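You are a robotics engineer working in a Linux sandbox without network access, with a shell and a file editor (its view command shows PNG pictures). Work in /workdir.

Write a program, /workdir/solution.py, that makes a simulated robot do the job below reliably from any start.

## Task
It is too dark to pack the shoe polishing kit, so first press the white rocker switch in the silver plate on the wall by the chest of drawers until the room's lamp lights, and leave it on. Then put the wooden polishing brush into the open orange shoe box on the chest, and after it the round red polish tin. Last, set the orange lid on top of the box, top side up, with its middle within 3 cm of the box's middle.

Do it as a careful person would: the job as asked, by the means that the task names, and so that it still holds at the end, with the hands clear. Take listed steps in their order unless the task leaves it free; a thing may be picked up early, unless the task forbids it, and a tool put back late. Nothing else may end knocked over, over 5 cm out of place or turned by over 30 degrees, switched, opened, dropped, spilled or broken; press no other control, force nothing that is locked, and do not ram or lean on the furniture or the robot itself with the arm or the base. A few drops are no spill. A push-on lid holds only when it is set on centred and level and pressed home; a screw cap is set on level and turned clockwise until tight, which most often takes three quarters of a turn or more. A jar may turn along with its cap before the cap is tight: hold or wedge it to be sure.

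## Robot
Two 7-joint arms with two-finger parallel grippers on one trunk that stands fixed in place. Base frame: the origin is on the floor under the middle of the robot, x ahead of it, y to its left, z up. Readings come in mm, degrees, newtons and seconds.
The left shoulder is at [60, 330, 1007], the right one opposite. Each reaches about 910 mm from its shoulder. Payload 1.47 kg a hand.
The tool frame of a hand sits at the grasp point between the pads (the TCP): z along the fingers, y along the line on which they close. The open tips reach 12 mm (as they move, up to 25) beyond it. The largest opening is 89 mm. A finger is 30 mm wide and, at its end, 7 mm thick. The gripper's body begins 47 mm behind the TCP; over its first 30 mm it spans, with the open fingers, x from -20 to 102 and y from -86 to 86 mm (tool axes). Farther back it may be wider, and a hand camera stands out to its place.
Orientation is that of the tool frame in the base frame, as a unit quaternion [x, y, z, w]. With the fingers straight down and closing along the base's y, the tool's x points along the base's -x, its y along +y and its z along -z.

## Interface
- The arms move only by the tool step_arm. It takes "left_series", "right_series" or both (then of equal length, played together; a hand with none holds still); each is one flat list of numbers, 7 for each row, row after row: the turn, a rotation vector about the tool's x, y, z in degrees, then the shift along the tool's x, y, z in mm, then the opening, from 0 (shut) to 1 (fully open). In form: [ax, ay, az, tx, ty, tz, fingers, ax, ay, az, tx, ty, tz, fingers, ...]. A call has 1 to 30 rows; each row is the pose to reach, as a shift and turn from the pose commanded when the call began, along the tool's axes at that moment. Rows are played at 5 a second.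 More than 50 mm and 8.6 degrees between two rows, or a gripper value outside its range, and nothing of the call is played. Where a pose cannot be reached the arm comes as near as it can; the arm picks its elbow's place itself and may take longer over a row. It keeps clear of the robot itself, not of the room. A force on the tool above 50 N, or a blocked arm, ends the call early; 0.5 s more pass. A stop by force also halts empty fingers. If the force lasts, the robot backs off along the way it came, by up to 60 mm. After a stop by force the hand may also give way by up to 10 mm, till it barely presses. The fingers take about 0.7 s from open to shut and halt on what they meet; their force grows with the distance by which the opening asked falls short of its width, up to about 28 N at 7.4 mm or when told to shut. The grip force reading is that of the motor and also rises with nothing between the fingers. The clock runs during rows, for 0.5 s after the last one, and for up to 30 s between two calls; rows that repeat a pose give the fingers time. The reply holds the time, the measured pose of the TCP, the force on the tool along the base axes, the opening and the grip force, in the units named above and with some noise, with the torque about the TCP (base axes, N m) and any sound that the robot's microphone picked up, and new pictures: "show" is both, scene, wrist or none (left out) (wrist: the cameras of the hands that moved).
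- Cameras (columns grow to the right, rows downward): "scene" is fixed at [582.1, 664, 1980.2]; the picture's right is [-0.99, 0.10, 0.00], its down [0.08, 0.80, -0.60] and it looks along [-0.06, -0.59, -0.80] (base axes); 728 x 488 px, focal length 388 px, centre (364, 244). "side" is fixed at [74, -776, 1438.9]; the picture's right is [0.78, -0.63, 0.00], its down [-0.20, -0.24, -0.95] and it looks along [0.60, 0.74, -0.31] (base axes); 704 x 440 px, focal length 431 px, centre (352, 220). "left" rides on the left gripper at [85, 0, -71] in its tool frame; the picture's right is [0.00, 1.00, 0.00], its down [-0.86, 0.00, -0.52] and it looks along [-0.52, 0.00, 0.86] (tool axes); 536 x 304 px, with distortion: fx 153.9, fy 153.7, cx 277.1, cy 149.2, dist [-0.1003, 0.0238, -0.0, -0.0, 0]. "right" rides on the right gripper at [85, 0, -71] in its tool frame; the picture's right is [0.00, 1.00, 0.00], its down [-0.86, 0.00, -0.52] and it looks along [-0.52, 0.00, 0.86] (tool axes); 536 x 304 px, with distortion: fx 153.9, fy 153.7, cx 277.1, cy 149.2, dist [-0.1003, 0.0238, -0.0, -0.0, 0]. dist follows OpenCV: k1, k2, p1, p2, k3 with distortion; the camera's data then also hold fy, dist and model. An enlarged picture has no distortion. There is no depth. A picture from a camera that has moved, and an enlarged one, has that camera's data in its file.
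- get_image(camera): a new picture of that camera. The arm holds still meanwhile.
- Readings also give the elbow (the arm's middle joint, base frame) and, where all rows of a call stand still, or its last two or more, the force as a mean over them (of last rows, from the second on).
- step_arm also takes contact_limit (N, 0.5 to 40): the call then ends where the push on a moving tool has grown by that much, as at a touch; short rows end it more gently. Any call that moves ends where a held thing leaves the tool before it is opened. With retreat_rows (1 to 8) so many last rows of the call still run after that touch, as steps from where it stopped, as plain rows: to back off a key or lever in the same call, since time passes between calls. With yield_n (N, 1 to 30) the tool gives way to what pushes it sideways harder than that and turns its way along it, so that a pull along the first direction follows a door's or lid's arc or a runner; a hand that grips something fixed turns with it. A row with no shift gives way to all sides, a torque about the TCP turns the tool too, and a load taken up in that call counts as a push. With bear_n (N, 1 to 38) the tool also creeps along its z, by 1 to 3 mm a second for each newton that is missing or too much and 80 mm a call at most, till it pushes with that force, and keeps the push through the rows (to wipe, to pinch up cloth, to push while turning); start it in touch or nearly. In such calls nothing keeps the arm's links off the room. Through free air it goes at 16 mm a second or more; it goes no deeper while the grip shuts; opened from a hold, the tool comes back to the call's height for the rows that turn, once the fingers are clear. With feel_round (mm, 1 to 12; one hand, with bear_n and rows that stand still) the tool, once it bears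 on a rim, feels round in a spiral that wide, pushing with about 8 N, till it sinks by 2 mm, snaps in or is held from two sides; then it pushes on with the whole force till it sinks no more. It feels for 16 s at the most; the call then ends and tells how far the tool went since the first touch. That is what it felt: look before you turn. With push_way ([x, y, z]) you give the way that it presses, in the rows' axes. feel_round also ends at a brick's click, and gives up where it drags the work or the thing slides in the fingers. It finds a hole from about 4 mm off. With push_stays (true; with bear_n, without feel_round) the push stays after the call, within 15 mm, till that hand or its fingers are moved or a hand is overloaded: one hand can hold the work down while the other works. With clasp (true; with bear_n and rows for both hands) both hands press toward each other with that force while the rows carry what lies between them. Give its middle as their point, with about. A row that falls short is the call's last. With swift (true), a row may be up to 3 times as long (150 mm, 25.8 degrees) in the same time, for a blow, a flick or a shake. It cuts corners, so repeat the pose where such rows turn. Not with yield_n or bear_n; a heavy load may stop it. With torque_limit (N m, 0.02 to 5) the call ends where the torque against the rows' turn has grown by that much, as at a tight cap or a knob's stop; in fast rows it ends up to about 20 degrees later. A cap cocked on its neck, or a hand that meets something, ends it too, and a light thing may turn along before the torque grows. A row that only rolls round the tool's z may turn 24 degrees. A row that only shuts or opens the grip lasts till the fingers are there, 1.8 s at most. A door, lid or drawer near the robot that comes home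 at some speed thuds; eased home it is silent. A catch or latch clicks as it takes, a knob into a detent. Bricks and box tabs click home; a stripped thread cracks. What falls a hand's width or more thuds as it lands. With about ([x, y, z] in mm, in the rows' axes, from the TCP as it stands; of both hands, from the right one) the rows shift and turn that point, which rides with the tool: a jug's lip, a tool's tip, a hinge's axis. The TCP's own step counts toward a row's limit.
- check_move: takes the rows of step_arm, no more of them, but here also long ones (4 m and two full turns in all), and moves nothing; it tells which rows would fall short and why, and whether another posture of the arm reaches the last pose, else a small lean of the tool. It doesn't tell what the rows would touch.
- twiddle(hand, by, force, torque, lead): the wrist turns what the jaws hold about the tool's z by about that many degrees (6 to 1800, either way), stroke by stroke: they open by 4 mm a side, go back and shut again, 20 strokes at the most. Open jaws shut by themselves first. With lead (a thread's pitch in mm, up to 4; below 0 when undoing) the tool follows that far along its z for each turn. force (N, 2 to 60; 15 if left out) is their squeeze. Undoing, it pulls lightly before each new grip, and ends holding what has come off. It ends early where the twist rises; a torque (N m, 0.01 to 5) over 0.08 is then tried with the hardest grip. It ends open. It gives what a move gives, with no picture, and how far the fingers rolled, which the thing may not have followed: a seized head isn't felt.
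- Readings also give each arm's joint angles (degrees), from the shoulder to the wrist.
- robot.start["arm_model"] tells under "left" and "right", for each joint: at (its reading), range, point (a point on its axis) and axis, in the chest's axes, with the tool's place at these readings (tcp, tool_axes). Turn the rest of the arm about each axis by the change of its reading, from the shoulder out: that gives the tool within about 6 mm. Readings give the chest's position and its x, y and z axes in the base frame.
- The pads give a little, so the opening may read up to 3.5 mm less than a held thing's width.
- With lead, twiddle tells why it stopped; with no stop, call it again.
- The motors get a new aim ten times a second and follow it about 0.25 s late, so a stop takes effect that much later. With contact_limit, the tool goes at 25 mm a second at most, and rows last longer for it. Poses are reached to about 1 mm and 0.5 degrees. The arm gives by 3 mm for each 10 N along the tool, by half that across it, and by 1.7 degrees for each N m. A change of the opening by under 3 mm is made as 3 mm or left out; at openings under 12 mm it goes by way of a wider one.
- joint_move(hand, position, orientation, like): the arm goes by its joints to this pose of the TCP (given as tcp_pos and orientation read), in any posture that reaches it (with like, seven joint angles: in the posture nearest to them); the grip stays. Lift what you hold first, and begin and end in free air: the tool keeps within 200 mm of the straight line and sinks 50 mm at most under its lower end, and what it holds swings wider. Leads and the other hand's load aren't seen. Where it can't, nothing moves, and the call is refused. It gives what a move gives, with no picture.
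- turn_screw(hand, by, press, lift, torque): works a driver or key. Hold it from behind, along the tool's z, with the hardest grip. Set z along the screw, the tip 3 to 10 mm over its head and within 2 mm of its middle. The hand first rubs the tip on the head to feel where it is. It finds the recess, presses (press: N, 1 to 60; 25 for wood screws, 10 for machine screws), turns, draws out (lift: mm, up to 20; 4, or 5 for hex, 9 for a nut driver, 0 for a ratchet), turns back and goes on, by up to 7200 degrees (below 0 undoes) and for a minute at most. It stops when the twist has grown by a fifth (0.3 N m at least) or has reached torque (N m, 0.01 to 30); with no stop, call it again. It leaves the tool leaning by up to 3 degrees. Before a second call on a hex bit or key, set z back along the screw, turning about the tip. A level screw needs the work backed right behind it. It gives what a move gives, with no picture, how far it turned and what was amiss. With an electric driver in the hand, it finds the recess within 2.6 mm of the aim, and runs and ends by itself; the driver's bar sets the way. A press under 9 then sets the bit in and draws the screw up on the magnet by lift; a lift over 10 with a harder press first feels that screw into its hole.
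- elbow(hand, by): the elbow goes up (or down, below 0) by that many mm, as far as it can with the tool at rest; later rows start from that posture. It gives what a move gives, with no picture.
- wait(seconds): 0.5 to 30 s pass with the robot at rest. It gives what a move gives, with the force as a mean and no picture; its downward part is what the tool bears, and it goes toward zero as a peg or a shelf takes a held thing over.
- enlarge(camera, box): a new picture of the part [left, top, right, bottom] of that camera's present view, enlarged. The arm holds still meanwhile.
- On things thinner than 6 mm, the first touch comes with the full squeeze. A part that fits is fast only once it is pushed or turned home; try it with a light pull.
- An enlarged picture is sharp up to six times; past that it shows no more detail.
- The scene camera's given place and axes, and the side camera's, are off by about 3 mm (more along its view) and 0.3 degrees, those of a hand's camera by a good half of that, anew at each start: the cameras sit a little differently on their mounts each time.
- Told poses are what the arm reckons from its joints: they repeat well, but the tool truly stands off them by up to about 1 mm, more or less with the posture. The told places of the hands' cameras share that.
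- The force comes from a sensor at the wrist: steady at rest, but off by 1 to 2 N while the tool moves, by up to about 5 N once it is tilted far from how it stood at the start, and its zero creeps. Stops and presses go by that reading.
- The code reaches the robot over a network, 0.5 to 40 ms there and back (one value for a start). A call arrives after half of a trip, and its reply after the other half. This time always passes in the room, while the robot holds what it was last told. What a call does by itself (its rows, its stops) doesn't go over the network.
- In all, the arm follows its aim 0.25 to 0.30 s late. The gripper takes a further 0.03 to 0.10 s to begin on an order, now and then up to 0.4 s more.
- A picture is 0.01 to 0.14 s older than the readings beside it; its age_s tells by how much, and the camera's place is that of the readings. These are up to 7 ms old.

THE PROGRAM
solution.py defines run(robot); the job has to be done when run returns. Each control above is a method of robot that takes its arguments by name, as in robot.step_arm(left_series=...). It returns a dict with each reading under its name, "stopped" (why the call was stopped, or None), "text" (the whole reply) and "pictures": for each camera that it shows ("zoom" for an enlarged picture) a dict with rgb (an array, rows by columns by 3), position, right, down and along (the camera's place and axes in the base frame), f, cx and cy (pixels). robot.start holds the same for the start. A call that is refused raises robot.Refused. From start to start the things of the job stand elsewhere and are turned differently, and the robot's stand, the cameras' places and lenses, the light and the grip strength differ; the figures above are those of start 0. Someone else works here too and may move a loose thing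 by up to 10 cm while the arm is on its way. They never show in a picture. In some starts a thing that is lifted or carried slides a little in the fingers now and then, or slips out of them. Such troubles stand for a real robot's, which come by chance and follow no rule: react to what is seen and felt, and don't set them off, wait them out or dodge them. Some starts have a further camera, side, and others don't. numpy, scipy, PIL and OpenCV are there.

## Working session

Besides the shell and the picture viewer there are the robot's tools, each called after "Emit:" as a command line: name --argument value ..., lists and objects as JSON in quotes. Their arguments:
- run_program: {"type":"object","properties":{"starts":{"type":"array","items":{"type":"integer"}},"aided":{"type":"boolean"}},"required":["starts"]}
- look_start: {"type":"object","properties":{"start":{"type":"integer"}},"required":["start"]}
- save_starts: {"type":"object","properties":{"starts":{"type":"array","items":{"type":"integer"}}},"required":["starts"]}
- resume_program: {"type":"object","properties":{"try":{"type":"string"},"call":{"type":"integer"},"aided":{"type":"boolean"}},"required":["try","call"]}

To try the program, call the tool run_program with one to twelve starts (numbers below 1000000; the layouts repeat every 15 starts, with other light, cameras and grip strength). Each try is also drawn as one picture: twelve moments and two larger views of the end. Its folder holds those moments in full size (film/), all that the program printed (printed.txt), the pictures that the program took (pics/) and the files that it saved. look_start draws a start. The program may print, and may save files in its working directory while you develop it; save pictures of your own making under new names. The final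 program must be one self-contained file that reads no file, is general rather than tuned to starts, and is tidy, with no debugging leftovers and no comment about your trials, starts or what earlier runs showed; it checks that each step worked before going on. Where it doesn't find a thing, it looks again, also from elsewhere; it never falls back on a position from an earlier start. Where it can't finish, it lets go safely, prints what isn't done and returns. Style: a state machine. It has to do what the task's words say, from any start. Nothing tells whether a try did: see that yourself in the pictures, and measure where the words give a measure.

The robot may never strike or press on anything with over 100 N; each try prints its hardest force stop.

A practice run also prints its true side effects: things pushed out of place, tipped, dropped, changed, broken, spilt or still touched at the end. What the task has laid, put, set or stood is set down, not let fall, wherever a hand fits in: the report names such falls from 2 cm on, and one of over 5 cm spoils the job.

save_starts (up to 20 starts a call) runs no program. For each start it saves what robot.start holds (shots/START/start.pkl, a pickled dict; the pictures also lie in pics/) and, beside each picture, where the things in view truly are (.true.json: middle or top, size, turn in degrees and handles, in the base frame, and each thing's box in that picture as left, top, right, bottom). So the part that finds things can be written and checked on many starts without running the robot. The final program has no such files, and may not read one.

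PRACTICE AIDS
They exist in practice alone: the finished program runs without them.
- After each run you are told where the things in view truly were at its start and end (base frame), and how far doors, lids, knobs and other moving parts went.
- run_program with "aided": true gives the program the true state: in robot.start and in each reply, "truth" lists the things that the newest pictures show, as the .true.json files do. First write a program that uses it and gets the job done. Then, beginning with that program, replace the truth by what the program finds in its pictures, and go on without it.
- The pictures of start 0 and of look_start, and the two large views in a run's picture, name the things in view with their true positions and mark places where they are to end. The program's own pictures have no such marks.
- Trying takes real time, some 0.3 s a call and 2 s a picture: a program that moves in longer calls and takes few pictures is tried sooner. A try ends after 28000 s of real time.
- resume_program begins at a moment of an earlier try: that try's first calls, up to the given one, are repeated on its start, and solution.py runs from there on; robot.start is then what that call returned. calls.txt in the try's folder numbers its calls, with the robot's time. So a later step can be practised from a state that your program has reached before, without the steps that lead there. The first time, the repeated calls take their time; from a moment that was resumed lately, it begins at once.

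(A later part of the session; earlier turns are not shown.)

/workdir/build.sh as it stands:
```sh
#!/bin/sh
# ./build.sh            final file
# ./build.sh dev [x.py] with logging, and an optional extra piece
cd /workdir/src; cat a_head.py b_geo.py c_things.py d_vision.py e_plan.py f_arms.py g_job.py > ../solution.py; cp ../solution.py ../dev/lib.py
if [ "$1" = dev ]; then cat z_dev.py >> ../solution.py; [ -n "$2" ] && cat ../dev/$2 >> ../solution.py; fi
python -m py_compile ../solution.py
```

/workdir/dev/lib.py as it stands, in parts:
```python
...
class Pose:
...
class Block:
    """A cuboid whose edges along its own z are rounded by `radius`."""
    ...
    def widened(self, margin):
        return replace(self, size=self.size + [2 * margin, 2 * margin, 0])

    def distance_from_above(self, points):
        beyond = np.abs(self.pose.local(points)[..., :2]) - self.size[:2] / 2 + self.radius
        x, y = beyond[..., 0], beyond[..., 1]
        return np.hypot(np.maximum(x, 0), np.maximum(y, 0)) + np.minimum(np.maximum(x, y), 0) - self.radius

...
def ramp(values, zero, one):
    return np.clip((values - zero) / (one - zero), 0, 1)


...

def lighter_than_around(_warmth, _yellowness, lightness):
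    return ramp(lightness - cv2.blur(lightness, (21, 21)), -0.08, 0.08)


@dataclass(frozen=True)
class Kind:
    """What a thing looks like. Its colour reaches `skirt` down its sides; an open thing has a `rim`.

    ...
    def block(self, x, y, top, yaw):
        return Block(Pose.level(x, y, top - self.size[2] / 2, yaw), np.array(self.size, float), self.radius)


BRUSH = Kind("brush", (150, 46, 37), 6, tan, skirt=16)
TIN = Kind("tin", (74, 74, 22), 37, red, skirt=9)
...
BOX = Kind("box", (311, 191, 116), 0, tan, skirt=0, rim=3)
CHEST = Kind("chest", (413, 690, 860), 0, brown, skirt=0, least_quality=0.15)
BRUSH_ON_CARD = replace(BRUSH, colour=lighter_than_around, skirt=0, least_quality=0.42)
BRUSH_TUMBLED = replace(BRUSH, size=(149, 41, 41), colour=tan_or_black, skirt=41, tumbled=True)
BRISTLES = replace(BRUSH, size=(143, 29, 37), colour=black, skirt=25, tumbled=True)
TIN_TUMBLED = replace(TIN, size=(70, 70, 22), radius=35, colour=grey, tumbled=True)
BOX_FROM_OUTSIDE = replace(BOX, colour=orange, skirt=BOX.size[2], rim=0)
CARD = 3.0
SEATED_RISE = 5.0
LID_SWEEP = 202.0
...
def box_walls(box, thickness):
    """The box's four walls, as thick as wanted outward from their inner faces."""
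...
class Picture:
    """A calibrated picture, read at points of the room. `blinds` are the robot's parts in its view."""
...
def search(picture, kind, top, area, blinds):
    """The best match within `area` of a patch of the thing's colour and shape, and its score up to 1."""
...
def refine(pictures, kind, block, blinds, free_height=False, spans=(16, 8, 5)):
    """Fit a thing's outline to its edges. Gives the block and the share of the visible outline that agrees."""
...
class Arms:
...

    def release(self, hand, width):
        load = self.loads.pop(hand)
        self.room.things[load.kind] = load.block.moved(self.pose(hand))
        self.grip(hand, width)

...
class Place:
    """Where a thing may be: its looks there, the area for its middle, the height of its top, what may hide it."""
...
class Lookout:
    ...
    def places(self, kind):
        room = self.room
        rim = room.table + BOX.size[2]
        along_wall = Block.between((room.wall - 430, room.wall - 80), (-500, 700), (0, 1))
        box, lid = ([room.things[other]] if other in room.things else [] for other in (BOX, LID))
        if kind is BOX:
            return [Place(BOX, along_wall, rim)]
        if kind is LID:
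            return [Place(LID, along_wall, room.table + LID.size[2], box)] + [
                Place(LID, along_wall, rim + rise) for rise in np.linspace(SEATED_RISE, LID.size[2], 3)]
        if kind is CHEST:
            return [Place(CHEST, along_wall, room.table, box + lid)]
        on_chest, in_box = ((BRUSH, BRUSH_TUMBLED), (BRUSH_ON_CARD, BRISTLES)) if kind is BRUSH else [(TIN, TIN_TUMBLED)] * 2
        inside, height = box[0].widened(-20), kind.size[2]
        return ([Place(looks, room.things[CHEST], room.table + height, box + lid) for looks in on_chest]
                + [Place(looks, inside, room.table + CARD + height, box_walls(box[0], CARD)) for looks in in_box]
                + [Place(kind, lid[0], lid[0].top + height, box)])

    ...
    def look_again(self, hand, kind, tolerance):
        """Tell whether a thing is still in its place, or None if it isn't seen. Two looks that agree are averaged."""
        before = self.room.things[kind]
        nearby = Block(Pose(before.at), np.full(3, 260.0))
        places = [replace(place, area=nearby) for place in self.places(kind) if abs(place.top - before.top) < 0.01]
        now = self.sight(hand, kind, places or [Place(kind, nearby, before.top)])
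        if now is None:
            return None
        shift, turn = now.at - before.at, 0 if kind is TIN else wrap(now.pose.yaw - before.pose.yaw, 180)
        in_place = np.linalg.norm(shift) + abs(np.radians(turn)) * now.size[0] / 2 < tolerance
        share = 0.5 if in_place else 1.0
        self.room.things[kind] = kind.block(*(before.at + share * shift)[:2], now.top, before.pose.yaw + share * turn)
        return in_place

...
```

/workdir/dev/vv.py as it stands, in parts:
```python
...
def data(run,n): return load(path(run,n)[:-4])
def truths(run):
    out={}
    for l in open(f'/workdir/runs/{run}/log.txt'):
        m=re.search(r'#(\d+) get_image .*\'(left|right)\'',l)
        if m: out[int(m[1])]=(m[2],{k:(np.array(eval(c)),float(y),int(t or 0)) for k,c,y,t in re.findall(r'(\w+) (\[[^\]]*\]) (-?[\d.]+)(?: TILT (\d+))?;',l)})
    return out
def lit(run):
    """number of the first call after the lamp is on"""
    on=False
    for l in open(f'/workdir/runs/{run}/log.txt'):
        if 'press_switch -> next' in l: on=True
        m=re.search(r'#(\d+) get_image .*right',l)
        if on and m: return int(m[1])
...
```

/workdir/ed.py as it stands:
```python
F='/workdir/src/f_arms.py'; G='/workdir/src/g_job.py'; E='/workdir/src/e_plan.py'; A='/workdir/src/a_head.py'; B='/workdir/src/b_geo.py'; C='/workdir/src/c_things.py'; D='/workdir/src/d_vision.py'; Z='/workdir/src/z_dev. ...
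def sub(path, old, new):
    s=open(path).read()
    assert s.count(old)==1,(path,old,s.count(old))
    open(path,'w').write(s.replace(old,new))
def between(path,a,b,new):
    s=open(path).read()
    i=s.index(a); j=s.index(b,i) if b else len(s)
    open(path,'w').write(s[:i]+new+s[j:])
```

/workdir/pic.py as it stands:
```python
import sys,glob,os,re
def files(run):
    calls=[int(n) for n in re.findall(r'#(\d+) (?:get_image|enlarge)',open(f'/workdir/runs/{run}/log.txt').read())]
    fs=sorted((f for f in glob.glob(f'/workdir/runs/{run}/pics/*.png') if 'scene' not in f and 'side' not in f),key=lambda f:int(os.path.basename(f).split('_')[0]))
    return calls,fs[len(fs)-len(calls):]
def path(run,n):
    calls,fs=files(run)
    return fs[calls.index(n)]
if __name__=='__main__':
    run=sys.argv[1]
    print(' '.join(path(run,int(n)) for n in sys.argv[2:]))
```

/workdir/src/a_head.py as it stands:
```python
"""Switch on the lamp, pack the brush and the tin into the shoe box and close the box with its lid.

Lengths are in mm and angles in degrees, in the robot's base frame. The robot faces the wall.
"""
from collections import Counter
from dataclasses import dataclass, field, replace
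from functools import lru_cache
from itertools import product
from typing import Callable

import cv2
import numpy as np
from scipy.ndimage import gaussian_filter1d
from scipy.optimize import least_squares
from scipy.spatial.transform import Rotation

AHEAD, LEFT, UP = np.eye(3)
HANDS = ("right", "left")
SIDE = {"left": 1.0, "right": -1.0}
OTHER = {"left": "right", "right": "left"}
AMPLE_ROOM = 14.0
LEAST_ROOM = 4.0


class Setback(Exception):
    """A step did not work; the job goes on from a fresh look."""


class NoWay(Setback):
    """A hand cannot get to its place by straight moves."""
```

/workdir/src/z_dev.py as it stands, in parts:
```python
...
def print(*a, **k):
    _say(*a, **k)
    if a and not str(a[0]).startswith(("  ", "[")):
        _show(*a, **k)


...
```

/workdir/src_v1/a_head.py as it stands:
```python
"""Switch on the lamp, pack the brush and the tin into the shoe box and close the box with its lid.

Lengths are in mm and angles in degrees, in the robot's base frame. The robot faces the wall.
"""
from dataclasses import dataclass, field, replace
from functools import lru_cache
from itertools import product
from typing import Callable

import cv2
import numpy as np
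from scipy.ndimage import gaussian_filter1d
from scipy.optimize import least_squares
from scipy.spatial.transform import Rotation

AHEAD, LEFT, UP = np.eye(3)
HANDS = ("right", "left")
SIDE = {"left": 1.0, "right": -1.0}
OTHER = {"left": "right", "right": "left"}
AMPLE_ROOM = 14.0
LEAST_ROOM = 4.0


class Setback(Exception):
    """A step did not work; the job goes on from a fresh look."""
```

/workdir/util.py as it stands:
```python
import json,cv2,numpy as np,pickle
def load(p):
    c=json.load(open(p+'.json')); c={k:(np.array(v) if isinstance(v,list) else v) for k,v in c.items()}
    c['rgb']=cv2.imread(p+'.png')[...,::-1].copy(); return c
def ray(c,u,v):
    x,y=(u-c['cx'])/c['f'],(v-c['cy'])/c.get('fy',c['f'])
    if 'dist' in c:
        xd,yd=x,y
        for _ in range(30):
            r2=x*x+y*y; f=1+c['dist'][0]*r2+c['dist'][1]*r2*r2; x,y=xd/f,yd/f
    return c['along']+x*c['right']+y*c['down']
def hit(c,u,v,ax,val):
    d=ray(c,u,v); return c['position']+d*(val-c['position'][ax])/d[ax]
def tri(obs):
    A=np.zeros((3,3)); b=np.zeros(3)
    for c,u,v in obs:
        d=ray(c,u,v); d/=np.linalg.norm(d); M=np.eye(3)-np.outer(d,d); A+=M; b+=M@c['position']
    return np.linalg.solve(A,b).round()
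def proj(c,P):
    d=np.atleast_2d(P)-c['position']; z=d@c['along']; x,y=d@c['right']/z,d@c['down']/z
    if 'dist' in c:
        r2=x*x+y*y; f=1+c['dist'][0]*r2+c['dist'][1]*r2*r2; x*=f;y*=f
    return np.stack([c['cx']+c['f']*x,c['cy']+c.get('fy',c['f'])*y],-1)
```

View /workdir/m.png

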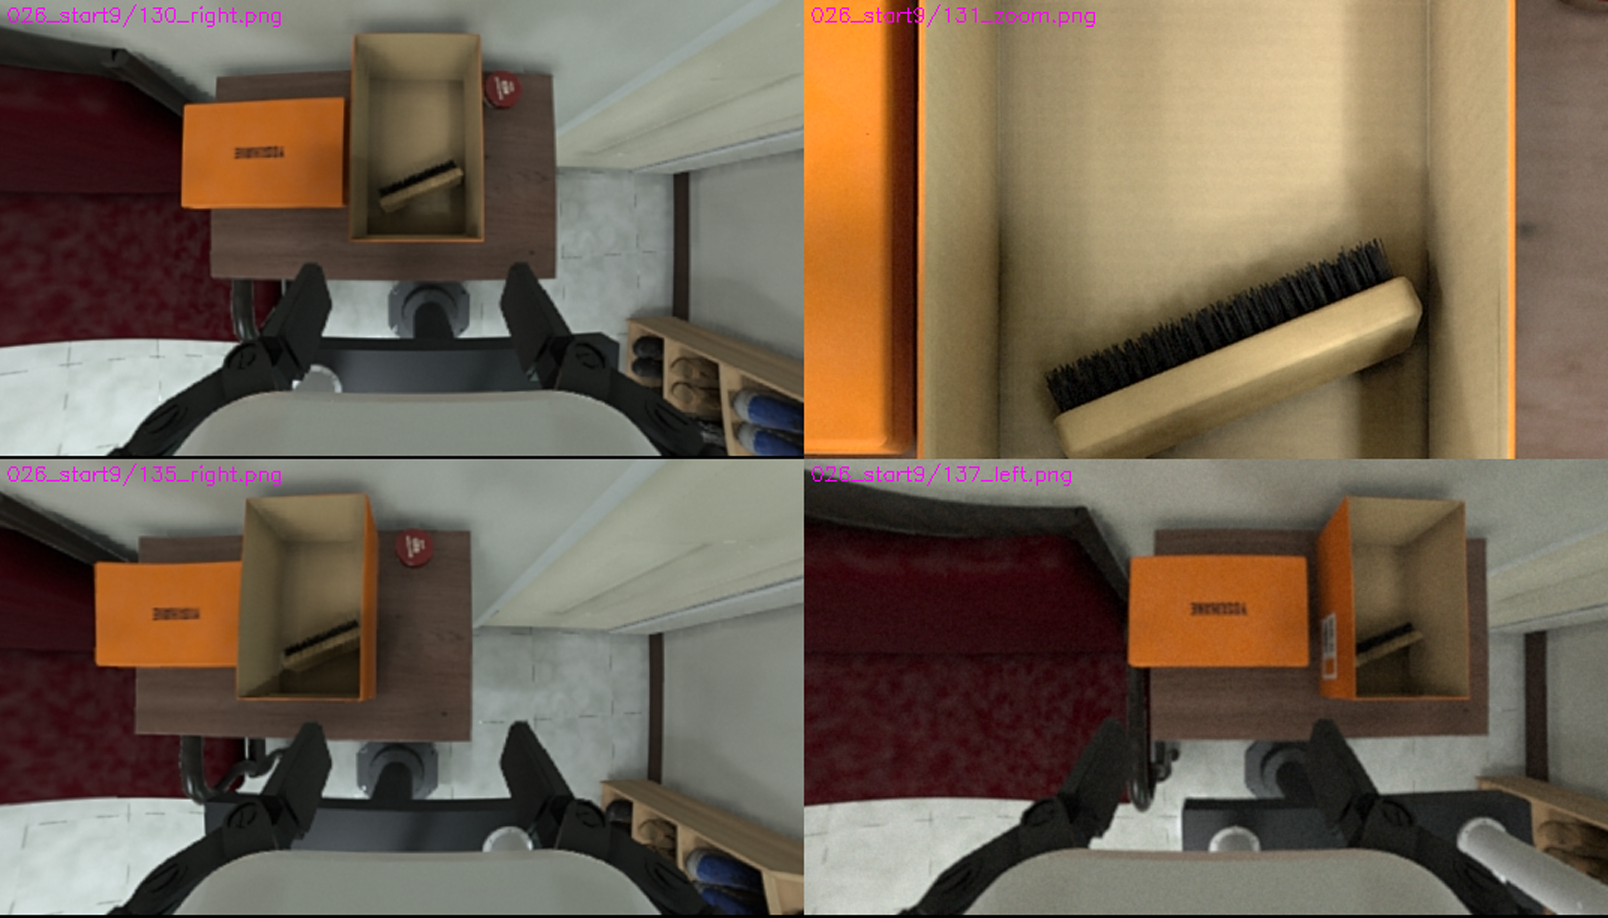

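```bash
cd /workdir && python - <<'EOF'
from ed import *
sub(C,'''def lighter_than_around(_warmth, _yellowness, lightness):
    return ramp(lightness - cv2.blur(lightness, (21, 21)), -0.08, 0.08)
''','''def lighter_than_around(_warmth, _yellowness, lightness):
    return ramp(lightness - cv2.blur(lightness, (21, 21)), -0.08, 0.08)


def darker_than_around(_warmth, _yellowness, lightness):
    return ramp(lightness - cv2.blur(lightness, (31, 31)), -0.2, -0.45)
''')
sub(C,'''BRISTLES = replace(BRUSH, size=(143, 29, 37), colour=black, skirt=25, tumbled=True)
''','''BRISTLES_ASIDE = replace(BRUSH, size=(143, 16, 37), colour=darker_than_around, skirt=0, tumbled=True)
BRISTLES_UP = replace(BRISTLES_ASIDE, size=(143, 38, 37), skirt=16)
''')
sub(F,'''        on_chest, in_box = ((BRUSH, BRUSH_TUMBLED), (BRUSH_ON_CARD, BRISTLES)) if kind is BRUSH else [(TIN, TIN_TUMBLED)] * 2
        inside, height = box[0].widened(-20), kind.size[2]
        return ([Place(looks, room.things[CHEST], room.table + height, box + lid) for looks in on_chest]
                + [Place(looks, inside, room.table + CARD + height, box_walls(box[0], CARD)) for looks in in_box]
''','''        inside, walls, top = box[0].widened(-20), box_walls(box[0], CARD), room.table + kind.size[2]
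        return ([Place(looks, room.things[CHEST], top, box + lid) for looks in LOOKS_ON_CHEST[kind]]
                + [Place(looks, inside, top + CARD, walls) for looks in LOOKS_IN_BOX[kind]]
''')
sub(F,"+ [Place(kind, lid[0], lid[0].top + height, box)])","+ [Place(kind, lid[0], lid[0].top + kind.size[2], box)])")
sub(C,'''CARD = 3.0
''','''LOOKS_ON_CHEST = {BRUSH: (BRUSH, BRUSH_TUMBLED), TIN: (TIN, TIN_TUMBLED)}
LOOKS_IN_BOX = {BRUSH: (BRUSH_ON_CARD, BRISTLES_ASIDE, BRISTLES_UP), TIN: (TIN, TIN_TUMBLED)}
CARD = 3.0
''')
sub(F,'''        nearby = Block(Pose(before.at), np.full(3, 260.0))
''','''        nearby = Block(Pose(before.at), np.full(3, 60.0 if self.arms.holds(kind) else 260.0))
''')
sub(F,'''    def release(self, hand, width):''','''    def holds(self, kind):
        return any(load.kind is kind for load in self.loads.values())

    def release(self, hand, width):''')
EOF
./build.sh dev && cat > dev/c5.py <<'EOF'
from vv import *
def inbox(run,kinds):
    T=truths(run); n0=lit(run) or min(T); neutral={}
    for n,(hand,t) in T.items():
        if n<n0: continue
        if hand not in neutral: neutral[hand]=Picture(data(run,n)).neutral
        if 'box' not in t or 'brush' not in t: continue
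        d=data(run,n)
        if d['position'][2]<1290: continue
        if 'lid' in t and t['lid'][0][2]>890: continue
        box=BOX.block(*t['box'][0][:2],976,t['box'][1]); c,yaw,tilt=t['brush']
        if c[2]>900: continue
        p=Picture(d,neutral=neutral[hand]); out=[]
        for k in kinds:
            b,s=search(p,k,900,box.widened(-20),box_walls(box,3))
            r,a=refine([p],k,b,box_walls(box,3))
            out.append('%.2f %.2f %s'%(s,a,(r.at-c)[:2].round()))
        print(run,n,hand,'IN' if box.distance_from_above(c)<0 else 'out','tilt',tilt,' | '.join(out))
for run in sys.argv[1:]: inbox(run,(BRUSH_ON_CARD,BRISTLES_ASIDE,BRISTLES_UP))
EOF
cd dev && python c5.py 026_start9 025_start0 025_start4 025_start14 | cut -c1-160 | head -90
```

```text
026_start9 5 right out tilt 79 0.50 0.47 [-97. 252.] | 0.28 0.00 [-90. 166.] | 0.23 0.00 [-124.  300.]
026_start9 9 left out tilt 79 0.48 0.51 [-45. 229.] | 0.23 0.00 [-12. 294.] | 0.30 0.00 [-78. 312.]
026_start9 13 right out tilt 79 0.50 0.50 [-30. 208.] | 0.34 0.00 [-84. 168.] | 0.23 0.00 [-124.  168.]
026_start9 17 right out tilt 79 0.41 0.47 [-93. 257.] | 0.21 0.00 [-124.  316.] | 0.21 0.00 [-124.  316.]
026_start9 20 right out tilt 79 0.40 0.41 [-94. 256.] | 0.21 0.00 [-124.  316.] | 0.22 0.00 [-124.  316.]
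026_start9 26 left out tilt 79 0.49 0.49 [-26. 228.] | 0.23 0.00 [-124.  166.] | 0.30 0.00 [-78. 312.]
026_start9 52 right IN tilt 79 0.56 0.43 [40. 12.] | 0.80 1.00 [10.  3.] | 0.35 0.48 [22. 10.]
026_start9 54 left IN tilt 79 0.49 0.37 [97. -4.] | 0.77 1.00 [12.  3.] | 0.38 0.66 [22.  7.]
026_start9 56 right IN tilt 79 0.56 0.38 [42.  5.] | 0.79 1.00 [10.  3.] | 0.35 0.48 [22. 10.]
026_start9 60 right IN tilt 79 0.45 0.43 [44.  4.] | 0.76 1.00 [12.  4.] | 0.32 0.44 [28. 11.]
026_start9 62 left IN tilt 79 0.49 0.36 [ 96. -13.] | 0.73 0.89 [16. -4.] | 0.38 0.66 [22.  8.]
026_start9 66 right IN tilt 79 0.50 0.47 [35. 22.] | 0.81 1.00 [10.  5.] | 0.45 0.00 [-70.  38.]
026_start9 70 right IN tilt 79 0.46 0.43 [44.  4.] | 0.64 1.00 [13.  5.] | 0.41 0.00 [-60.  48.]
026_start9 74 left IN tilt 79 0.43 0.71 [93.  3.] | 0.66 1.00 [13.  3.] | 0.31 0.62 [22.  7.]
026_start9 78 right IN tilt 79 0.55 0.44 [43.  5.] | 0.80 1.00 [10.  5.] | 0.37 0.48 [21. 10.]
026_start9 83 right IN tilt 79 0.47 0.46 [47.  1.] | 0.78 1.00 [12.  5.] | 0.32 0.53 [-61.  78.]
026_start9 86 right IN tilt 79 0.47 0.45 [47.  1.] | 0.79 1.00 [12.  5.] | 0.32 0.51 [-61.  78.]
026_start9 92 right IN tilt 79 0.57 0.42 [41.  9.] | 0.79 1.00 [10.  3.] | 0.33 0.48 [23.  9.]
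026_start9 94 left IN tilt 79 0.47 0.42 [91. -0.] | 0.74 1.00 [12.  4.] | 0.40 0.70 [21.  8.]
026_start9 98 right IN tilt 79 0.45 0.42 [43.  6.] | 0.77 1.00 [12.  5.] | 0.33 0.44 [27. 11.]
026_start9 103 right IN tilt 79 0.54 0.41 [37. 17.] | 0.81 1.00 [9. 3.] | 0.35 0.47 [22. 10.]
026_start9 105 left IN tilt 79 0.49 0.45 [100.  -1.] | 0.73 0.92 [13.  4.] | 0.40 0.72 [21.  8.]
026_start9 109 right IN tilt 79 0.44 0.40 [42.  6.] | 0.66 1.00 [11.  5.] | 0.42 0.00 [-60.  48.]
026_start9 113 right IN tilt 79 0.50 0.44 [35. 20.] | 0.81 1.00 [10.  4.] | 0.45 0.00 [-70.  38.]
026_start9 117 left IN tilt 79 0.43 0.54 [99.  4.] | 0.68 1.00 [14.  3.] | 0.35 0.29 [-71.  28.]
026_start9 121 right IN tilt 79 0.47 0.49 [47. -0.] | 0.78 1.00 [12.  4.] | 0.32 0.45 [-62.  57.]
026_start9 127 right IN tilt 79 0.52 0.39 [43.  6.] | 0.82 1.00 [10.  4.] | 0.39 0.48 [21.  9.]
026_start9 132 left IN tilt 79 0.46 0.55 [101.  -9.] | 0.79 0.99 [11.  4.] | 0.44 0.64 [21.  8.]
026_start9 139 right IN tilt 79 0.56 0.43 [37. 18.] | 0.81 1.00 [9. 5.] | 0.35 0.48 [21. 11.]
026_start9 141 left IN tilt 79 0.47 0.46 [100.  -1.] | 0.73 0.89 [16. -4.] | 0.40 0.77 [21.  8.]
026_start9 145 right IN tilt 79 0.46 0.44 [47. -4.] | 0.77 1.00 [12.  4.] | 0.32 0.44 [27. 11.]
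026_start9 149 right IN tilt 79 0.56 0.45 [37. 16.] | 0.80 1.00 [9. 6.] | 0.34 0.48 [22. 11.]
026_start9 151 left IN tilt 79 0.45 0.42 [98. -3.] | 0.74 1.00 [12.  5.] | 0.38 0.71 [21.  8.]
026_start9 155 right IN tilt 79 0.45 0.40 [41. 10.] | 0.67 1.00 [12.  5.] | 0.42 0.00 [-60.  48.]
026_start9 159 right IN tilt 79 0.50 0.45 [35. 20.] | 0.81 1.00 [9. 4.] | 0.47 0.00 [-70.  38.]
026_start9 163 left IN tilt 79 0.42 0.71 [94.  4.] | 0.67 1.00 [13.  3.] | 0.36 0.57 [-73.   2.]
026_start9 167 right IN tilt 79 0.46 0.46 [47. -1.] | 0.78 1.00 [12.  4.] | 0.31 0.39 [-61.  57.]
026_start9 173 right IN tilt 79 0.52 0.41 [42.  9.] | 0.82 1.00 [10.  5.] | 0.37 0.48 [21.  9.]
026_start9 177 left IN tilt 79 0.47 0.52 [102. -12.] | 0.82 1.00 [11.  3.] | 0.44 0.64 [21.  8.]
026_start9 185 right IN tilt 79 0.56 0.46 [37. 18.] | 0.82 1.00 [10.  3.] | 0.36 0.48 [22. 10.]
026_start9 187 left IN tilt 79 0.48 0.41 [104.  -5.] | 0.75 1.00 [12.  4.] | 0.39 0.77 [21.  8.]
026_start9 191 right IN tilt 79 0.43 0.42 [46. -8.] | 0.74 1.00 [11.  2.] | 0.31 0.45 [25. 10.]
026_start9 196 right IN tilt 79 0.58 0.43 [38. 18.] | 0.80 1.00 [10.  5.] | 0.33 0.48 [23. 10.]
026_start9 198 left IN tilt 79 0.50 0.44 [101.  -3.] | 0.76 1.00 [12.  4.] | 0.37 0.72 [21.  8.]
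026_start9 202 right IN tilt 79 0.45 0.43 [41.  8.] | 0.67 1.00 [11.  7.] | 0.41 0.00 [-64.  48.]
026_start9 206 right IN tilt 79 0.49 0.47 [33. 25.] | 0.82 1.00 [9. 5.] | 0.45 0.00 [-70.  38.]
026_start9 210 left IN tilt 79 0.43 0.62 [93.  3.] | 0.67 1.00 [13.  3.] | 0.32 0.41 [-72.  30.]
026_start9 214 right IN tilt 79 0.48 0.48 [47.  1.] | 0.79 0.99 [12.  6.] | 0.30 0.56 [-67.  84.]
026_start9 220 right IN tilt 79 0.53 0.45 [45.  6.] | 0.80 1.00 [11.  5.] | 0.37 0.46 [22. 10.]
026_start9 224 left IN tilt 79 0.45 0.56 [108.  -7.] | 0.81 0.98 [11.  3.] | 0.44 0.65 [21.  7.]
026_start9 231 right IN tilt 79 0.57 0.44 [37. 22.] | 0.78 1.00 [10.  7.] | 0.34 0.42 [-28. -71.]
026_start9 233 left IN tilt 79 0.45 0.43 [101.  -3.] | 0.76 1.00 [12.  3.] | 0.39 0.71 [22.  7.]
026_start9 237 right IN tilt 79 0.43 0.42 [44.  6.] | 0.78 1.00 [12.  4.] | 0.33 0.44 [27. 13.]
026_start9 242 right IN tilt 79 0.56 0.45 [37. 17.] | 0.81 1.00 [10.  3.] | 0.35 0.48 [23.  9.]
026_start9 244 left IN tilt 79 0.48 0.48 [103.  -5.] | 0.76 1.00 [12.  3.] | 0.39 0.72 [22.  7.]
026_start9 248 right IN tilt 79 0.44 0.40 [42.  6.] | 0.64 1.00 [11.  6.] | 0.40 0.00 [-60.  44.]
026_start9 252 right IN tilt 79 0.50 0.48 [34. 24.] | 0.81 1.00 [9. 5.] | 0.43 0.00 [-70.  38.]
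026_start9 256 left IN tilt 79 0.43 0.71 [93.  6.] | 0.66 1.00 [12.  4.] | 0.36 0.53 [-74.   3.]
026_start9 259 right IN tilt 79 0.48 0.49 [48.  0.] | 0.78 0.99 [12.  6.] | 0.30 0.45 [27. 11.]
026_start9 265 right IN tilt 79 0.51 0.45 [44.  2.] | 0.82 1.00 [10.  5.] | 0.37 0.49 [21.  9.]
026_start9 270 left IN tilt 79 0.43 0.51 [104. -10.] | 0.80 0.98 [12.  3.] | 0.45 0.65 [21.  8.]
026_start9 277 right IN tilt 79 0.55 0.48 [37. 19.] | 0.80 1.00 [10.  4.] | 0.34 0.48 [22.  9.]
026_start9 279 left IN tilt 79 0.47 0.55 [108.  -4.] | 0.73 1.00 [12.  4.] | 0.40 0.74 [21.  8.]
026_start9 283 right IN tilt 79 0.43 0.40 [39. 18.] | 0.78 1.00 [12.  4.] | 0.33 0.44 [28. 11.]
026_start9 288 right IN tilt 79 0.57 0.39 [42.  6.] | 0.78 1.00 [9. 4.] | 0.33 0.46 [23.  9.]
026_start9 290 left IN tilt 79 0.47 0.44 [97. -2.] | 0.74 1.00 [12.  4.] | 0.39 0.71 [22.  8.]
026_start9 294 right IN tilt 79 0.42 0.42 [42.  6.] | 0.65 0.99 [12.  6.] | 0.42 0.00 [-60.  48.]
026_start9 298 right IN tilt 79 0.50 0.46 [34. 22.] | 0.81 1.00 [8. 4.] | 0.45 0.00 [-70.  38.]
026_start9 302 left IN tilt 79 0.43 0.68 [95.  3.] | 0.68 1.00 [13.  3.] | 0.32 0.46 [-74.  25.]
026_start9 306 right IN tilt 79 0.47 0.47 [47.  0.] | 0.77 1.00 [13.  3.] | 0.30 0.00 [128. -66.]
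026_start9 312 right IN tilt 79 0.53 0.41 [41.  9.] | 0.80 1.00 [10.  3.] | 0.36 0.50 [15. 23.]
026_start9 316 left IN tilt 79 0.47 0.48 [103. -11.] | 0.80 0.98 [11.  3.] | 0.44 0.65 [21.  7.]
026_start9 323 right IN tilt 79 0.56 0.46 [35. 22.] | 0.81 1.00 [10.  3.] | 0.35 0.48 [22. 10.]
026_start9 325 left IN tilt 79 0.49 0.53 [102.  -3.] | 0.75 1.00 [12.  3.] | 0.39 0.71 [22.  7.]
026_start9 329 right IN tilt 79 0.44 0.44 [45. -1.] | 0.75 1.00 [11.  3.] | 0.31 0.45 [27.  9.]
026_start9 334 right IN tilt 79 0.57 0.46 [37. 21.] | 0.80 1.00 [11.  5.] | 0.33 0.48 [23. 10.]
026_start9 336 left IN tilt 79 0.47 0.44 [100.  -2.] | 0.75 1.00 [12.  2.] | 0.39 0.72 [22.  7.]
026_start9 340 right IN tilt 79 0.42 0.50 [-17.  -6.] | 0.65 0.98 [12.  3.] | 0.41 0.00 [-64.  44.]
026_start9 344 right IN tilt 79 0.50 0.43 [34. 22.] | 0.80 1.00 [9. 4.] | 0.45 0.00 [-70.  42.]
026_start9 348 left IN tilt 79 0.44 0.64 [97.  4.] | 0.68 1.00 [13.  3.] | 0.32 0.63 [22.  7.]
026_start9 352 right IN tilt 79 0.47 0.48 [47.  1.] | 0.79 1.00 [12.  5.] | 0.32 0.60 [-61.  77.]
026_start9 358 right IN tilt 79 0.57 0.47 [41. 10.] | 0.80 1.00 [10.  5.] | 0.36 0.48 [21. 10.]
026_start9 362 left IN tilt 79 0.48 0.53 [ 98. -12.] | 0.79 0.99 [11.  4.] | 0.44 0.66 [20.  8.]
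026_start9 369 right IN tilt 79 0.55 0.45 [37. 20.] | 0.80 1.00 [10.  5.] | 0.35 0.48 [23.  9.]
026_start9 371 left IN tilt 79 0.44 0.43 [100.  -3.] | 0.74 1.00 [13.  3.] | 0.40 0.69 [22.  7.]
026_start9 375 right IN tilt 79 0.47 0.45 [47. -3.] | 0.77 1.00 [12.  4.] | 0.32 0.45 [28. 10.]
026_start9 380 right IN tilt 79 0.57 0.42 [42.  5.] | 0.77 1.00 [11.  1.] | 0.31 0.47 [23.  8.]
026_start9 382 left IN tilt 79 0.44 0.45 [106.  -2.] | 0.74 1.00 [13.  3.] | 0.39 0.74 [22.  7.]
026_start9 386 right IN tilt 79 0.43 0.45 [41.  9.] | 0.65 1.00 [12.  3.] | 0.43 0.00 [-60.  48.]
026_start9 390 right IN tilt 79 0.50 0.46 [34. 22.] | 0.81 1.00 [9. 4.] | 0.44 0.00 [-70.  42.]Exception ignored on flushing sys.stdout:
BrokenPipeError: [Errno 32] Broken pipe
```

```bash
cd /workdir/dev && python - <<'EOF' 
import re,subprocess,collections,numpy as np,glob,os
runs=[os.path.basename(r) for r in sorted(glob.glob('/workdir/runs/025_*')) if 'start9' not in r]
out=subprocess.run(['python','c5.py']+runs,capture_output=True,text=True)
print(out.stderr[-500:])
q=collections.defaultdict(list)
for l in out.stdout.splitlines():
    w=l.split(); 
    for i,m in enumerate(re.findall(r'(-?\d\.\d\d) (\d\.\d\d) \[',l)): q[w[3],w[2],i].append(float(m[0])*float(m[1]))
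for k in sorted(q): print(k,len(q[k]),np.percentile(q[k],[0,10,50,90,100]).round(2))
EOF
cd ..; grep -h -A1 "search brush" runs/025_start[0-8]/log.txt | grep -B0 "refine brush" | grep 881.5 | sed -E 's/.*, ([0-9.]+)\).*/\1/' | tr '\n' ' '
```

```text
('IN', 'left', 0) 173 [0.11 0.18 0.51 0.67 0.83]
('IN', 'left', 1) 173 [0.   0.06 0.38 0.44 0.51]
('IN', 'left', 2) 173 [0.   0.   0.29 0.39 0.41]
('IN', 'right', 0) 233 [0.43 0.65 0.81 0.86 0.89]
('IN', 'right', 1) 233 [0.   0.   0.13 0.21 0.45]
('IN', 'right', 2) 233 [0.   0.   0.12 0.2  0.3 ]
('out', 'left', 0) 25 [0.12 0.15 0.21 0.25 0.27]
('out', 'left', 1) 25 [0. 0. 0. 0. 0.]
('out', 'left', 2) 25 [0. 0. 0. 0. 0.]
('out', 'right', 0) 47 [0.12 0.14 0.22 0.26 0.28]
('out', 'right', 1) 47 [0.   0.   0.   0.03 0.17]
('out', 'right', 2) 47 [0.   0.   0.   0.07 0.09]
```

```bash
cd /workdir && python - <<'EOF'
from ed import *
sub(C,"skirt=0, least_quality=0.42)","skirt=0, least_quality=0.5)")
sub(C,"BRISTLES_ASIDE = replace(BRUSH, size=(143, 16, 37), colour=darker_than_around, skirt=0, tumbled=True)","BRISTLES_ASIDE = replace(BRUSH_ON_CARD, size=(143, 16, 37), colour=darker_than_around, tumbled=True)")
sub(C,"BRISTLES_UP = replace(BRISTLES_ASIDE, size=(143, 38, 37), skirt=16)","BRISTLES_UP = replace(BRISTLES_ASIDE, size=(143, 38, 37), skirt=16, least_quality=0.4)")
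EOF
./build.sh dev
```

```text
(no output)
```

Emit:
run_program --starts '[9,13,16,17,18,19,20,21,22,23,24,25]' --aided true

```text
start 9: the program ran to its end; ended at 231 s after 195 calls; force stops 0; side effects: none; picture: runs/027_start9/film.png
truly, at the start (base frame, mm): light switch rocker middle [786.0, -280.0, 1243.0], turned to -7.0 degrees (shut -7.0, open 7.0); black polishing brush middle [593.0, -120.0, 878.0], turned -167.0 degrees; shoe box middle [610.0, 80.0, 918.0], turned -180.0 degrees; sealed shoe polish tin middle [739.0, -86.0, 871.0], turned 10.0 degrees; box lid middle [610.0, 370.0, 878.0], turned 90.0 degrees
truly, at the end (base frame, mm): light switch rocker middle [786.0, -280.0, 1243.0], turned to 7.0 degrees (shut -7.0, open 7.0); black polishing brush middle [663.0, 84.0, 882.0], turned 160.0 degrees; shoe box middle [600.0, 72.0, 918.0], turned 180.0 degrees; sealed shoe polish tin middle [510.0, 112.0, 875.0], turned 99.0 degrees; box lid middle [600.0, 71.0, 963.0], turned 0.0 degrees
truly, parts that move: light switch rocker turns from -7 (shut) to 7 (open) degrees: -7 at the start, -7 to 7 on the way, 7 at the end; top chest drawer slides from 0 (shut) to 313 (open) mm: 0 at the start, 0 to 0 on the way, 0 at the end; second chest drawer slides from 0 (shut) to 313 (open) mm: 0 at the start, 0 to 0 on the way, 0 at the end
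The kit is packed.

start 13: the program ran to its end; ended at 316 s after 296 calls; force stops 0; side effects: shoe box was pushed out of place; shoe box/cap is still touched; picture: runs/027_start13/film.png
truly, at the start (base frame, mm): light switch rocker middle [686.0, -280.0, 1243.0], turned to -7.0 degrees (shut -7.0, open 7.0); black polishing brush middle [301.0, 9.0, 878.0], turned 74.0 degrees; shoe box middle [544.0, 80.0, 918.0], turned -180.0 degrees; sealed shoe polish tin middle [597.0, -161.0, 871.0], turned 81.0 degrees; box lid middle [545.0, 370.0, 878.0], turned 90.0 degrees
truly, at the end (base frame, mm): light switch rocker middle [686.0, -280.0, 1243.0], turned to 7.0 degrees (shut -7.0, open 7.0); black polishing brush middle [435.0, -183.0, 882.0], turned -10.0 degrees; shoe box middle [379.0, -152.0, 918.0], turned 140.0 degrees; sealed shoe polish tin middle [333.0, -108.0, 875.0], turned -53.0 degrees; box lid middle [457.0, 80.0, 1013.0], turned 31.0 degrees; top chest drawer middle [414.0, 150.0, 733.0], slid to 0.0 (shut 0.0, open 313.0)
truly, parts that move: light switch rocker turns from -7 (shut) to 7 (open) degrees: -7 at the start, -7 to 7 on the way, 7 at the end; top chest drawer slides from 0 (shut) to 313 (open) mm: 0 at the start, 0 to 0 on the way, 0 at the end; second chest drawer slides from 0 (shut) to 313 (open) mm: 0 at the start, 0 to 0 on the way, 0 at the end
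Trying to set the lid on the box: the lid did not come to lie on anything.
Trying to set the lid on the box: the lid did not come to lie on anything.
Trying to set the lid on the box: the lid did not come to lie on anything.
Trying to set the lid on the box: the lid did not come to lie on anything.
Trying to set the lid on the box: the lid did not come to lie on anything.
Trying to set the lid on the box: the lid did not come to lie on anything.
Trying to set the lid on the box: the lid did not come to lie on anything.
Trying to set the lid on the box: the lid did not come to lie on anything.
Not done: set the lid on the box

start 16: the program ran to its end; ended at 283 s after 248 calls; force stops 0; side effects: none; picture: runs/027_start16/film.png
truly, at the start (base frame, mm): light switch rocker middle [686.0, -330.0, 1243.0], turned to -7.0 degrees (shut -7.0, open 7.0); black polishing brush middle [437.0, -212.0, 878.0], turned 161.0 degrees; shoe box middle [467.0, 16.0, 918.0], turned -167.0 degrees; sealed shoe polish tin middle [646.0, -210.0, 871.0], turned -145.0 degrees; box lid middle [512.0, 320.0, 878.0], turned 90.0 degrees
truly, at the end (base frame, mm): light switch rocker middle [686.0, -330.0, 1243.0], turned to 7.0 degrees (shut -7.0, open 7.0); black polishing brush middle [404.0, -8.0, 882.0], turned -136.0 degrees; shoe box middle [462.0, 7.0, 918.0], turned -167.0 degrees; sealed shoe polish tin middle [537.0, 43.0, 875.0], turned -155.0 degrees; box lid middle [462.0, 7.0, 963.0], turned 13.0 degrees
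truly, parts that move: light switch rocker turns from -7 (shut) to 7 (open) degrees: -7 at the start, -7 to 7 on the way, 7 at the end; top chest drawer slides from 0 (shut) to 313 (open) mm: 0 at the start, 0 to 0 on the way, 0 at the end; second chest drawer slides from 0 (shut) to 313 (open) mm: 0 at the start, 0 to 0 on the way, 0 at the end
Trying to put the tin into the box: the tin slipped out of the fingers.
The kit is packed.

start 17: the program ran to its end; ended at 243 s after 197 calls; force stops 0; side effects: none; picture: runs/027_start17/film.png
truly, at the start (base frame, mm): light switch rocker middle [786.0, -280.0, 1243.0], turned to -7.0 degrees (shut -7.0, open 7.0); black polishing brush middle [594.0, -119.0, 878.0], turned -82.0 degrees; shoe box middle [631.0, 80.0, 918.0], turned 180.0 degrees; sealed shoe polish tin middle [739.0, -97.0, 871.0], turned -129.0 degrees; box lid middle [631.0, 370.0, 878.0], turned 90.0 degrees
truly, at the end (base frame, mm): light switch rocker middle [786.0, -280.0, 1243.0], turned to 7.0 degrees (shut -7.0, open 7.0); black polishing brush middle [548.0, 73.0, 882.0], turned 40.0 degrees; shoe box middle [611.0, 72.0, 918.0], turned -180.0 degrees; sealed shoe polish tin middle [683.0, 92.0, 875.0], turned -138.0 degrees; box lid middle [611.0, 72.0, 963.0], turned 0.0 degrees
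truly, parts that move: light switch rocker turns from -7 (shut) to 7 (open) degrees: -7 at the start, -7 to 7 on the way, 7 at the end; top chest drawer slides from 0 (shut) to 313 (open) mm: 0 at the start, 0 to 0 on the way, 0 at the end; second chest drawer slides from 0 (shut) to 313 (open) mm: 0 at the start, 0 to 0 on the way, 0 at the end
The kit is packed.

start 18: the program ran to its end; ended at 289 s after 241 calls; force stops 0; side effects: none; picture: runs/027_start18/film.png
truly, at the start (base frame, mm): light switch rocker middle [786.0, -280.0, 1243.0], turned to -7.0 degrees (shut -7.0, open 7.0); black polishing brush middle [426.0, 100.0, 878.0], turned 78.0 degrees; shoe box middle [635.0, 86.0, 918.0], turned 179.0 degrees; sealed shoe polish tin middle [714.0, -119.0, 871.0], turned 26.0 degrees; box lid middle [598.0, 370.0, 878.0], turned 90.0 degrees
truly, at the end (base frame, mm): light switch rocker middle [786.0, -280.0, 1243.0], turned to 7.0 degrees (shut -7.0, open 7.0); black polishing brush middle [685.0, 87.0, 882.0], turned 50.0 degrees; shoe box middle [611.0, 79.0, 918.0], turned 180.0 degrees; sealed shoe polish tin middle [565.0, 96.0, 875.0], turned 35.0 degrees; box lid middle [611.0, 79.0, 963.0], turned 0.0 degrees
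truly, parts that move: light switch rocker turns from -7 (shut) to 7 (open) degrees: -7 at the start, -7 to 7 on the way, 7 at the end; top chest drawer slides from 0 (shut) to 313 (open) mm: 0 at the start, 0 to 0 on the way, 0 at the end; second chest drawer slides from 0 (shut) to 313 (open) mm: 0 at the start, 0 to 0 on the way, 0 at the end
The kit is packed.

start 19: the program ran to its end; ended at 134 s after 144 calls; force stops 0; side effects: black polishing brush was let fall 3 cm into its place; picture: runs/027_start19/film.png
truly, at the start (base frame, mm): light switch rocker middle [786.0, -280.0, 1243.0], turned to -7.0 degrees (shut -7.0, open 7.0); black polishing brush middle [531.0, -73.0, 878.0], turned 12.0 degrees; shoe box middle [536.0, 80.0, 918.0], turned -180.0 degrees; sealed shoe polish tin middle [697.0, -156.0, 871.0], turned 85.0 degrees; box lid middle [536.0, 370.0, 878.0], turned 90.0 degrees
truly, at the end (base frame, mm): light switch rocker middle [786.0, -280.0, 1243.0], turned to 7.0 degrees (shut -7.0, open 7.0); black polishing brush middle [521.0, -50.0, 882.0], turned 9.0 degrees; shoe box middle [536.0, 80.0, 918.0], turned -180.0 degrees; sealed shoe polish tin middle [697.0, -156.0, 871.0], turned 85.0 degrees; box lid middle [536.0, 370.0, 878.0], turned 90.0 degrees
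truly, parts that move: light switch rocker turns from -7 (shut) to 7 (open) degrees: -7 at the start, -7 to 7 on the way, 7 at the end; top chest drawer slides from 0 (shut) to 313 (open) mm: 0 at the start, 0 to 0 on the way, 0 at the end; second chest drawer slides from 0 (shut) to 313 (open) mm: 0 at the start, 0 to 0 on the way, 0 at the end
Trying to put the brush into the box: the brush slipped out of the fingers.
Trying to put the brush into the box: there is no clear way to take the brush.
Trying to put the brush into the box: there is no clear way to take the brush.
Trying to put the brush into the box: there is no clear way to take the brush.
Trying to put the brush into the box: there is no clear way to take the brush.
Trying to put the brush into the box: there is no clear way to take the brush.
Trying to put the brush into the box: there is no clear way to take the brush.
Trying to put the brush into the box: there is no clear way to take the brush.
Not done: put the brush into the box; put the tin into the box; set the lid on the box

start 20: the program ran to its end; ended at 211 s after 183 calls; force stops 0; side effects: none; picture: runs/027_start20/film.png
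truly, at the start (base frame, mm): light switch rocker middle [736.0, -330.0, 1243.0], turned to -7.0 degrees (shut -7.0, open 7.0); black polishing brush middle [391.0, -196.0, 878.0], turned -132.0 degrees; shoe box middle [541.0, 14.0, 918.0], turned -3.0 degrees; sealed shoe polish tin middle [536.0, -214.0, 871.0], turned 113.0 degrees; box lid middle [550.0, 320.0, 878.0], turned 90.0 degrees
truly, at the end (base frame, mm): light switch rocker middle [736.0, -330.0, 1243.0], turned to 7.0 degrees (shut -7.0, open 7.0); black polishing brush middle [471.0, 2.0, 882.0], turned -143.0 degrees; shoe box middle [533.0, 7.0, 918.0], turned -4.0 degrees; sealed shoe polish tin middle [597.0, 21.0, 875.0], turned 129.0 degrees; box lid middle [533.0, 6.0, 963.0], turned -4.0 degrees
truly, parts that move: light switch rocker turns from -7 (shut) to 7 (open) degrees: -7 at the start, -7 to 7 on the way, 7 at the end; top chest drawer slides from 0 (shut) to 313 (open) mm: 0 at the start, 0 to 0 on the way, 0 at the end; second chest drawer slides from 0 (shut) to 313 (open) mm: 0 at the start, 0 to 0 on the way, 0 at the end
The kit is packed.

start 21: the program ran to its end; ended at 233 s after 195 calls; force stops 0; side effects: none; picture: runs/027_start21/film.png
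truly, at the start (base frame, mm): light switch rocker middle [786.0, -330.0, 1243.0], turned to -7.0 degrees (shut -7.0, open 7.0); black polishing brush middle [499.0, -189.0, 878.0], turned 102.0 degrees; shoe box middle [613.0, 30.0, 918.0], turned -180.0 degrees; sealed shoe polish tin middle [656.0, -166.0, 871.0], turned 56.0 degrees; box lid middle [613.0, 320.0, 878.0], turned 90.0 degrees
truly, at the end (base frame, mm): light switch rocker middle [786.0, -330.0, 1243.0], turned to 7.0 degrees (shut -7.0, open 7.0); black polishing brush middle [542.0, 15.0, 882.0], turned -140.0 degrees; shoe box middle [605.0, 23.0, 918.0], turned 180.0 degrees; sealed shoe polish tin middle [667.0, 42.0, 875.0], turned 76.0 degrees; box lid middle [605.0, 23.0, 963.0], turned 0.0 degrees
truly, parts that move: light switch rocker turns from -7 (shut) to 7 (open) degrees: -7 at the start, -7 to 7 on the way, 7 at the end; top chest drawer slides from 0 (shut) to 313 (open) mm: 0 at the start, 0 to 0 on the way, 0 at the end; second chest drawer slides from 0 (shut) to 313 (open) mm: 0 at the start, 0 to 0 on the way, 0 at the end
The kit is packed.

start 22: the program ran to its end; ended at 219 s after 184 calls; force stops 0; side effects: none; picture: runs/027_start22/film.png
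truly, at the start (base frame, mm): light switch rocker middle [786.0, -330.0, 1243.0], turned to -7.0 degrees (shut -7.0, open 7.0); black polishing brush middle [461.0, -200.0, 878.0], turned -158.0 degrees; shoe box middle [524.0, 30.0, 918.0], turned 180.0 degrees; sealed shoe polish tin middle [636.0, -199.0, 871.0], turned 107.0 degrees; box lid middle [524.0, 320.0, 878.0], turned 90.0 degrees
truly, at the end (base frame, mm): light switch rocker middle [786.0, -330.0, 1243.0], turned to 7.0 degrees (shut -7.0, open 7.0); black polishing brush middle [454.0, 17.0, 882.0], turned -140.0 degrees; shoe box middle [516.0, 24.0, 918.0], turned 180.0 degrees; sealed shoe polish tin middle [589.0, 44.0, 875.0], turned 127.0 degrees; box lid middle [516.0, 23.0, 963.0], turned 0.0 degrees
truly, parts that move: light switch rocker turns from -7 (shut) to 7 (open) degrees: -7 at the start, -7 to 7 on the way, 7 at the end; top chest drawer slides from 0 (shut) to 313 (open) mm: 0 at the start, 0 to 0 on the way, 0 at the end; second chest drawer slides from 0 (shut) to 313 (open) mm: 0 at the start, 0 to 0 on the way, 0 at the end
The kit is packed.

start 23: the program ran to its end; ended at 240 s after 194 calls; force stops 0; side effects: none; picture: runs/027_start23/film.png
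truly, at the start (base frame, mm): light switch rocker middle [786.0, -280.0, 1243.0], turned to -7.0 degrees (shut -7.0, open 7.0); black polishing brush middle [448.0, -155.0, 878.0], turned 28.0 degrees; shoe box middle [522.0, 80.0, 918.0], turned 180.0 degrees; sealed shoe polish tin middle [597.0, -100.0, 871.0], turned 93.0 degrees; box lid middle [522.0, 370.0, 878.0], turned 90.0 degrees
truly, at the end (base frame, mm): light switch rocker middle [786.0, -280.0, 1243.0], turned to 7.0 degrees (shut -7.0, open 7.0); black polishing brush middle [453.0, 62.0, 882.0], turned 39.0 degrees; shoe box middle [515.0, 73.0, 918.0], turned -180.0 degrees; sealed shoe polish tin middle [588.0, 97.0, 875.0], turned 73.0 degrees; box lid middle [515.0, 72.0, 963.0], turned 0.0 degrees
truly, parts that move: light switch rocker turns from -7 (shut) to 7 (open) degrees: -7 at the start, -7 to 7 on the way, 7 at the end; top chest drawer slides from 0 (shut) to 313 (open) mm: 0 at the start, 0 to 0 on the way, 0 at the end; second chest drawer slides from 0 (shut) to 313 (open) mm: 0 at the start, 0 to 0 on the way, 0 at the end
The kit is packed.

start 24: the program ran to its end; ended at 236 s after 195 calls; force stops 0; side effects: none; picture: runs/027_start24/film.png
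truly, at the start (base frame, mm): light switch rocker middle [786.0, -280.0, 1243.0], turned to -7.0 degrees (shut -7.0, open 7.0); black polishing brush middle [593.0, -120.0, 878.0], turned -167.0 degrees; shoe box middle [610.0, 80.0, 918.0], turned -180.0 degrees; sealed shoe polish tin middle [739.0, -86.0, 871.0], turned 10.0 degrees; box lid middle [610.0, 370.0, 878.0], turned 90.0 degrees
truly, at the end (base frame, mm): light switch rocker middle [786.0, -280.0, 1243.0], turned to 7.0 degrees (shut -7.0, open 7.0); black polishing brush middle [539.0, 104.0, 882.0], turned -161.0 degrees; shoe box middle [602.0, 74.0, 918.0], turned 180.0 degrees; sealed shoe polish tin middle [692.0, 92.0, 875.0], turned -1.0 degrees; box lid middle [602.0, 73.0, 963.0], turned 0.0 degrees
truly, parts that move: light switch rocker turns from -7 (shut) to 7 (open) degrees: -7 at the start, -7 to 7 on the way, 7 at the end; top chest drawer slides from 0 (shut) to 313 (open) mm: 0 at the start, 0 to 0 on the way, 0 at the end; second chest drawer slides from 0 (shut) to 313 (open) mm: 0 at the start, 0 to 0 on the way, 0 at the end
The kit is packed.

start 25: the program ran to its end; ended at 280 s after 231 calls; force stops 0; side effects: none; picture: runs/027_start25/film.png
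truly, at the start (base frame, mm): light switch rocker middle [736.0, -230.0, 1243.0], turned to -7.0 degrees (shut -7.0, open 7.0); black polishing brush middle [455.0, -69.0, 878.0], turned -138.0 degrees; shoe box middle [586.0, 130.0, 918.0], turned 180.0 degrees; sealed shoe polish tin middle [689.0, -113.0, 871.0], turned -172.0 degrees; box lid middle [586.0, 420.0, 878.0], turned 90.0 degrees
truly, at the end (base frame, mm): light switch rocker middle [736.0, -230.0, 1243.0], turned to 7.0 degrees (shut -7.0, open 7.0); black polishing brush middle [496.0, 122.0, 882.0], turned -140.0 degrees; shoe box middle [561.0, 121.0, 918.0], turned -180.0 degrees; sealed shoe polish tin middle [634.0, 139.0, 875.0], turned 178.0 degrees; box lid middle [561.0, 121.0, 963.0], turned 0.0 degrees
truly, parts that move: light switch rocker turns from -7 (shut) to 7 (open) degrees: -7 at the start, -7 to 7 on the way, 7 at the end; top chest drawer slides from 0 (shut) to 313 (open) mm: 0 at the start, 0 to 0 on the way, 0 at the end; second chest drawer slides from 0 (shut) to 313 (open) mm: 0 at the start, 0 to 0 on the way, 0 at the end
The kit is packed.
```

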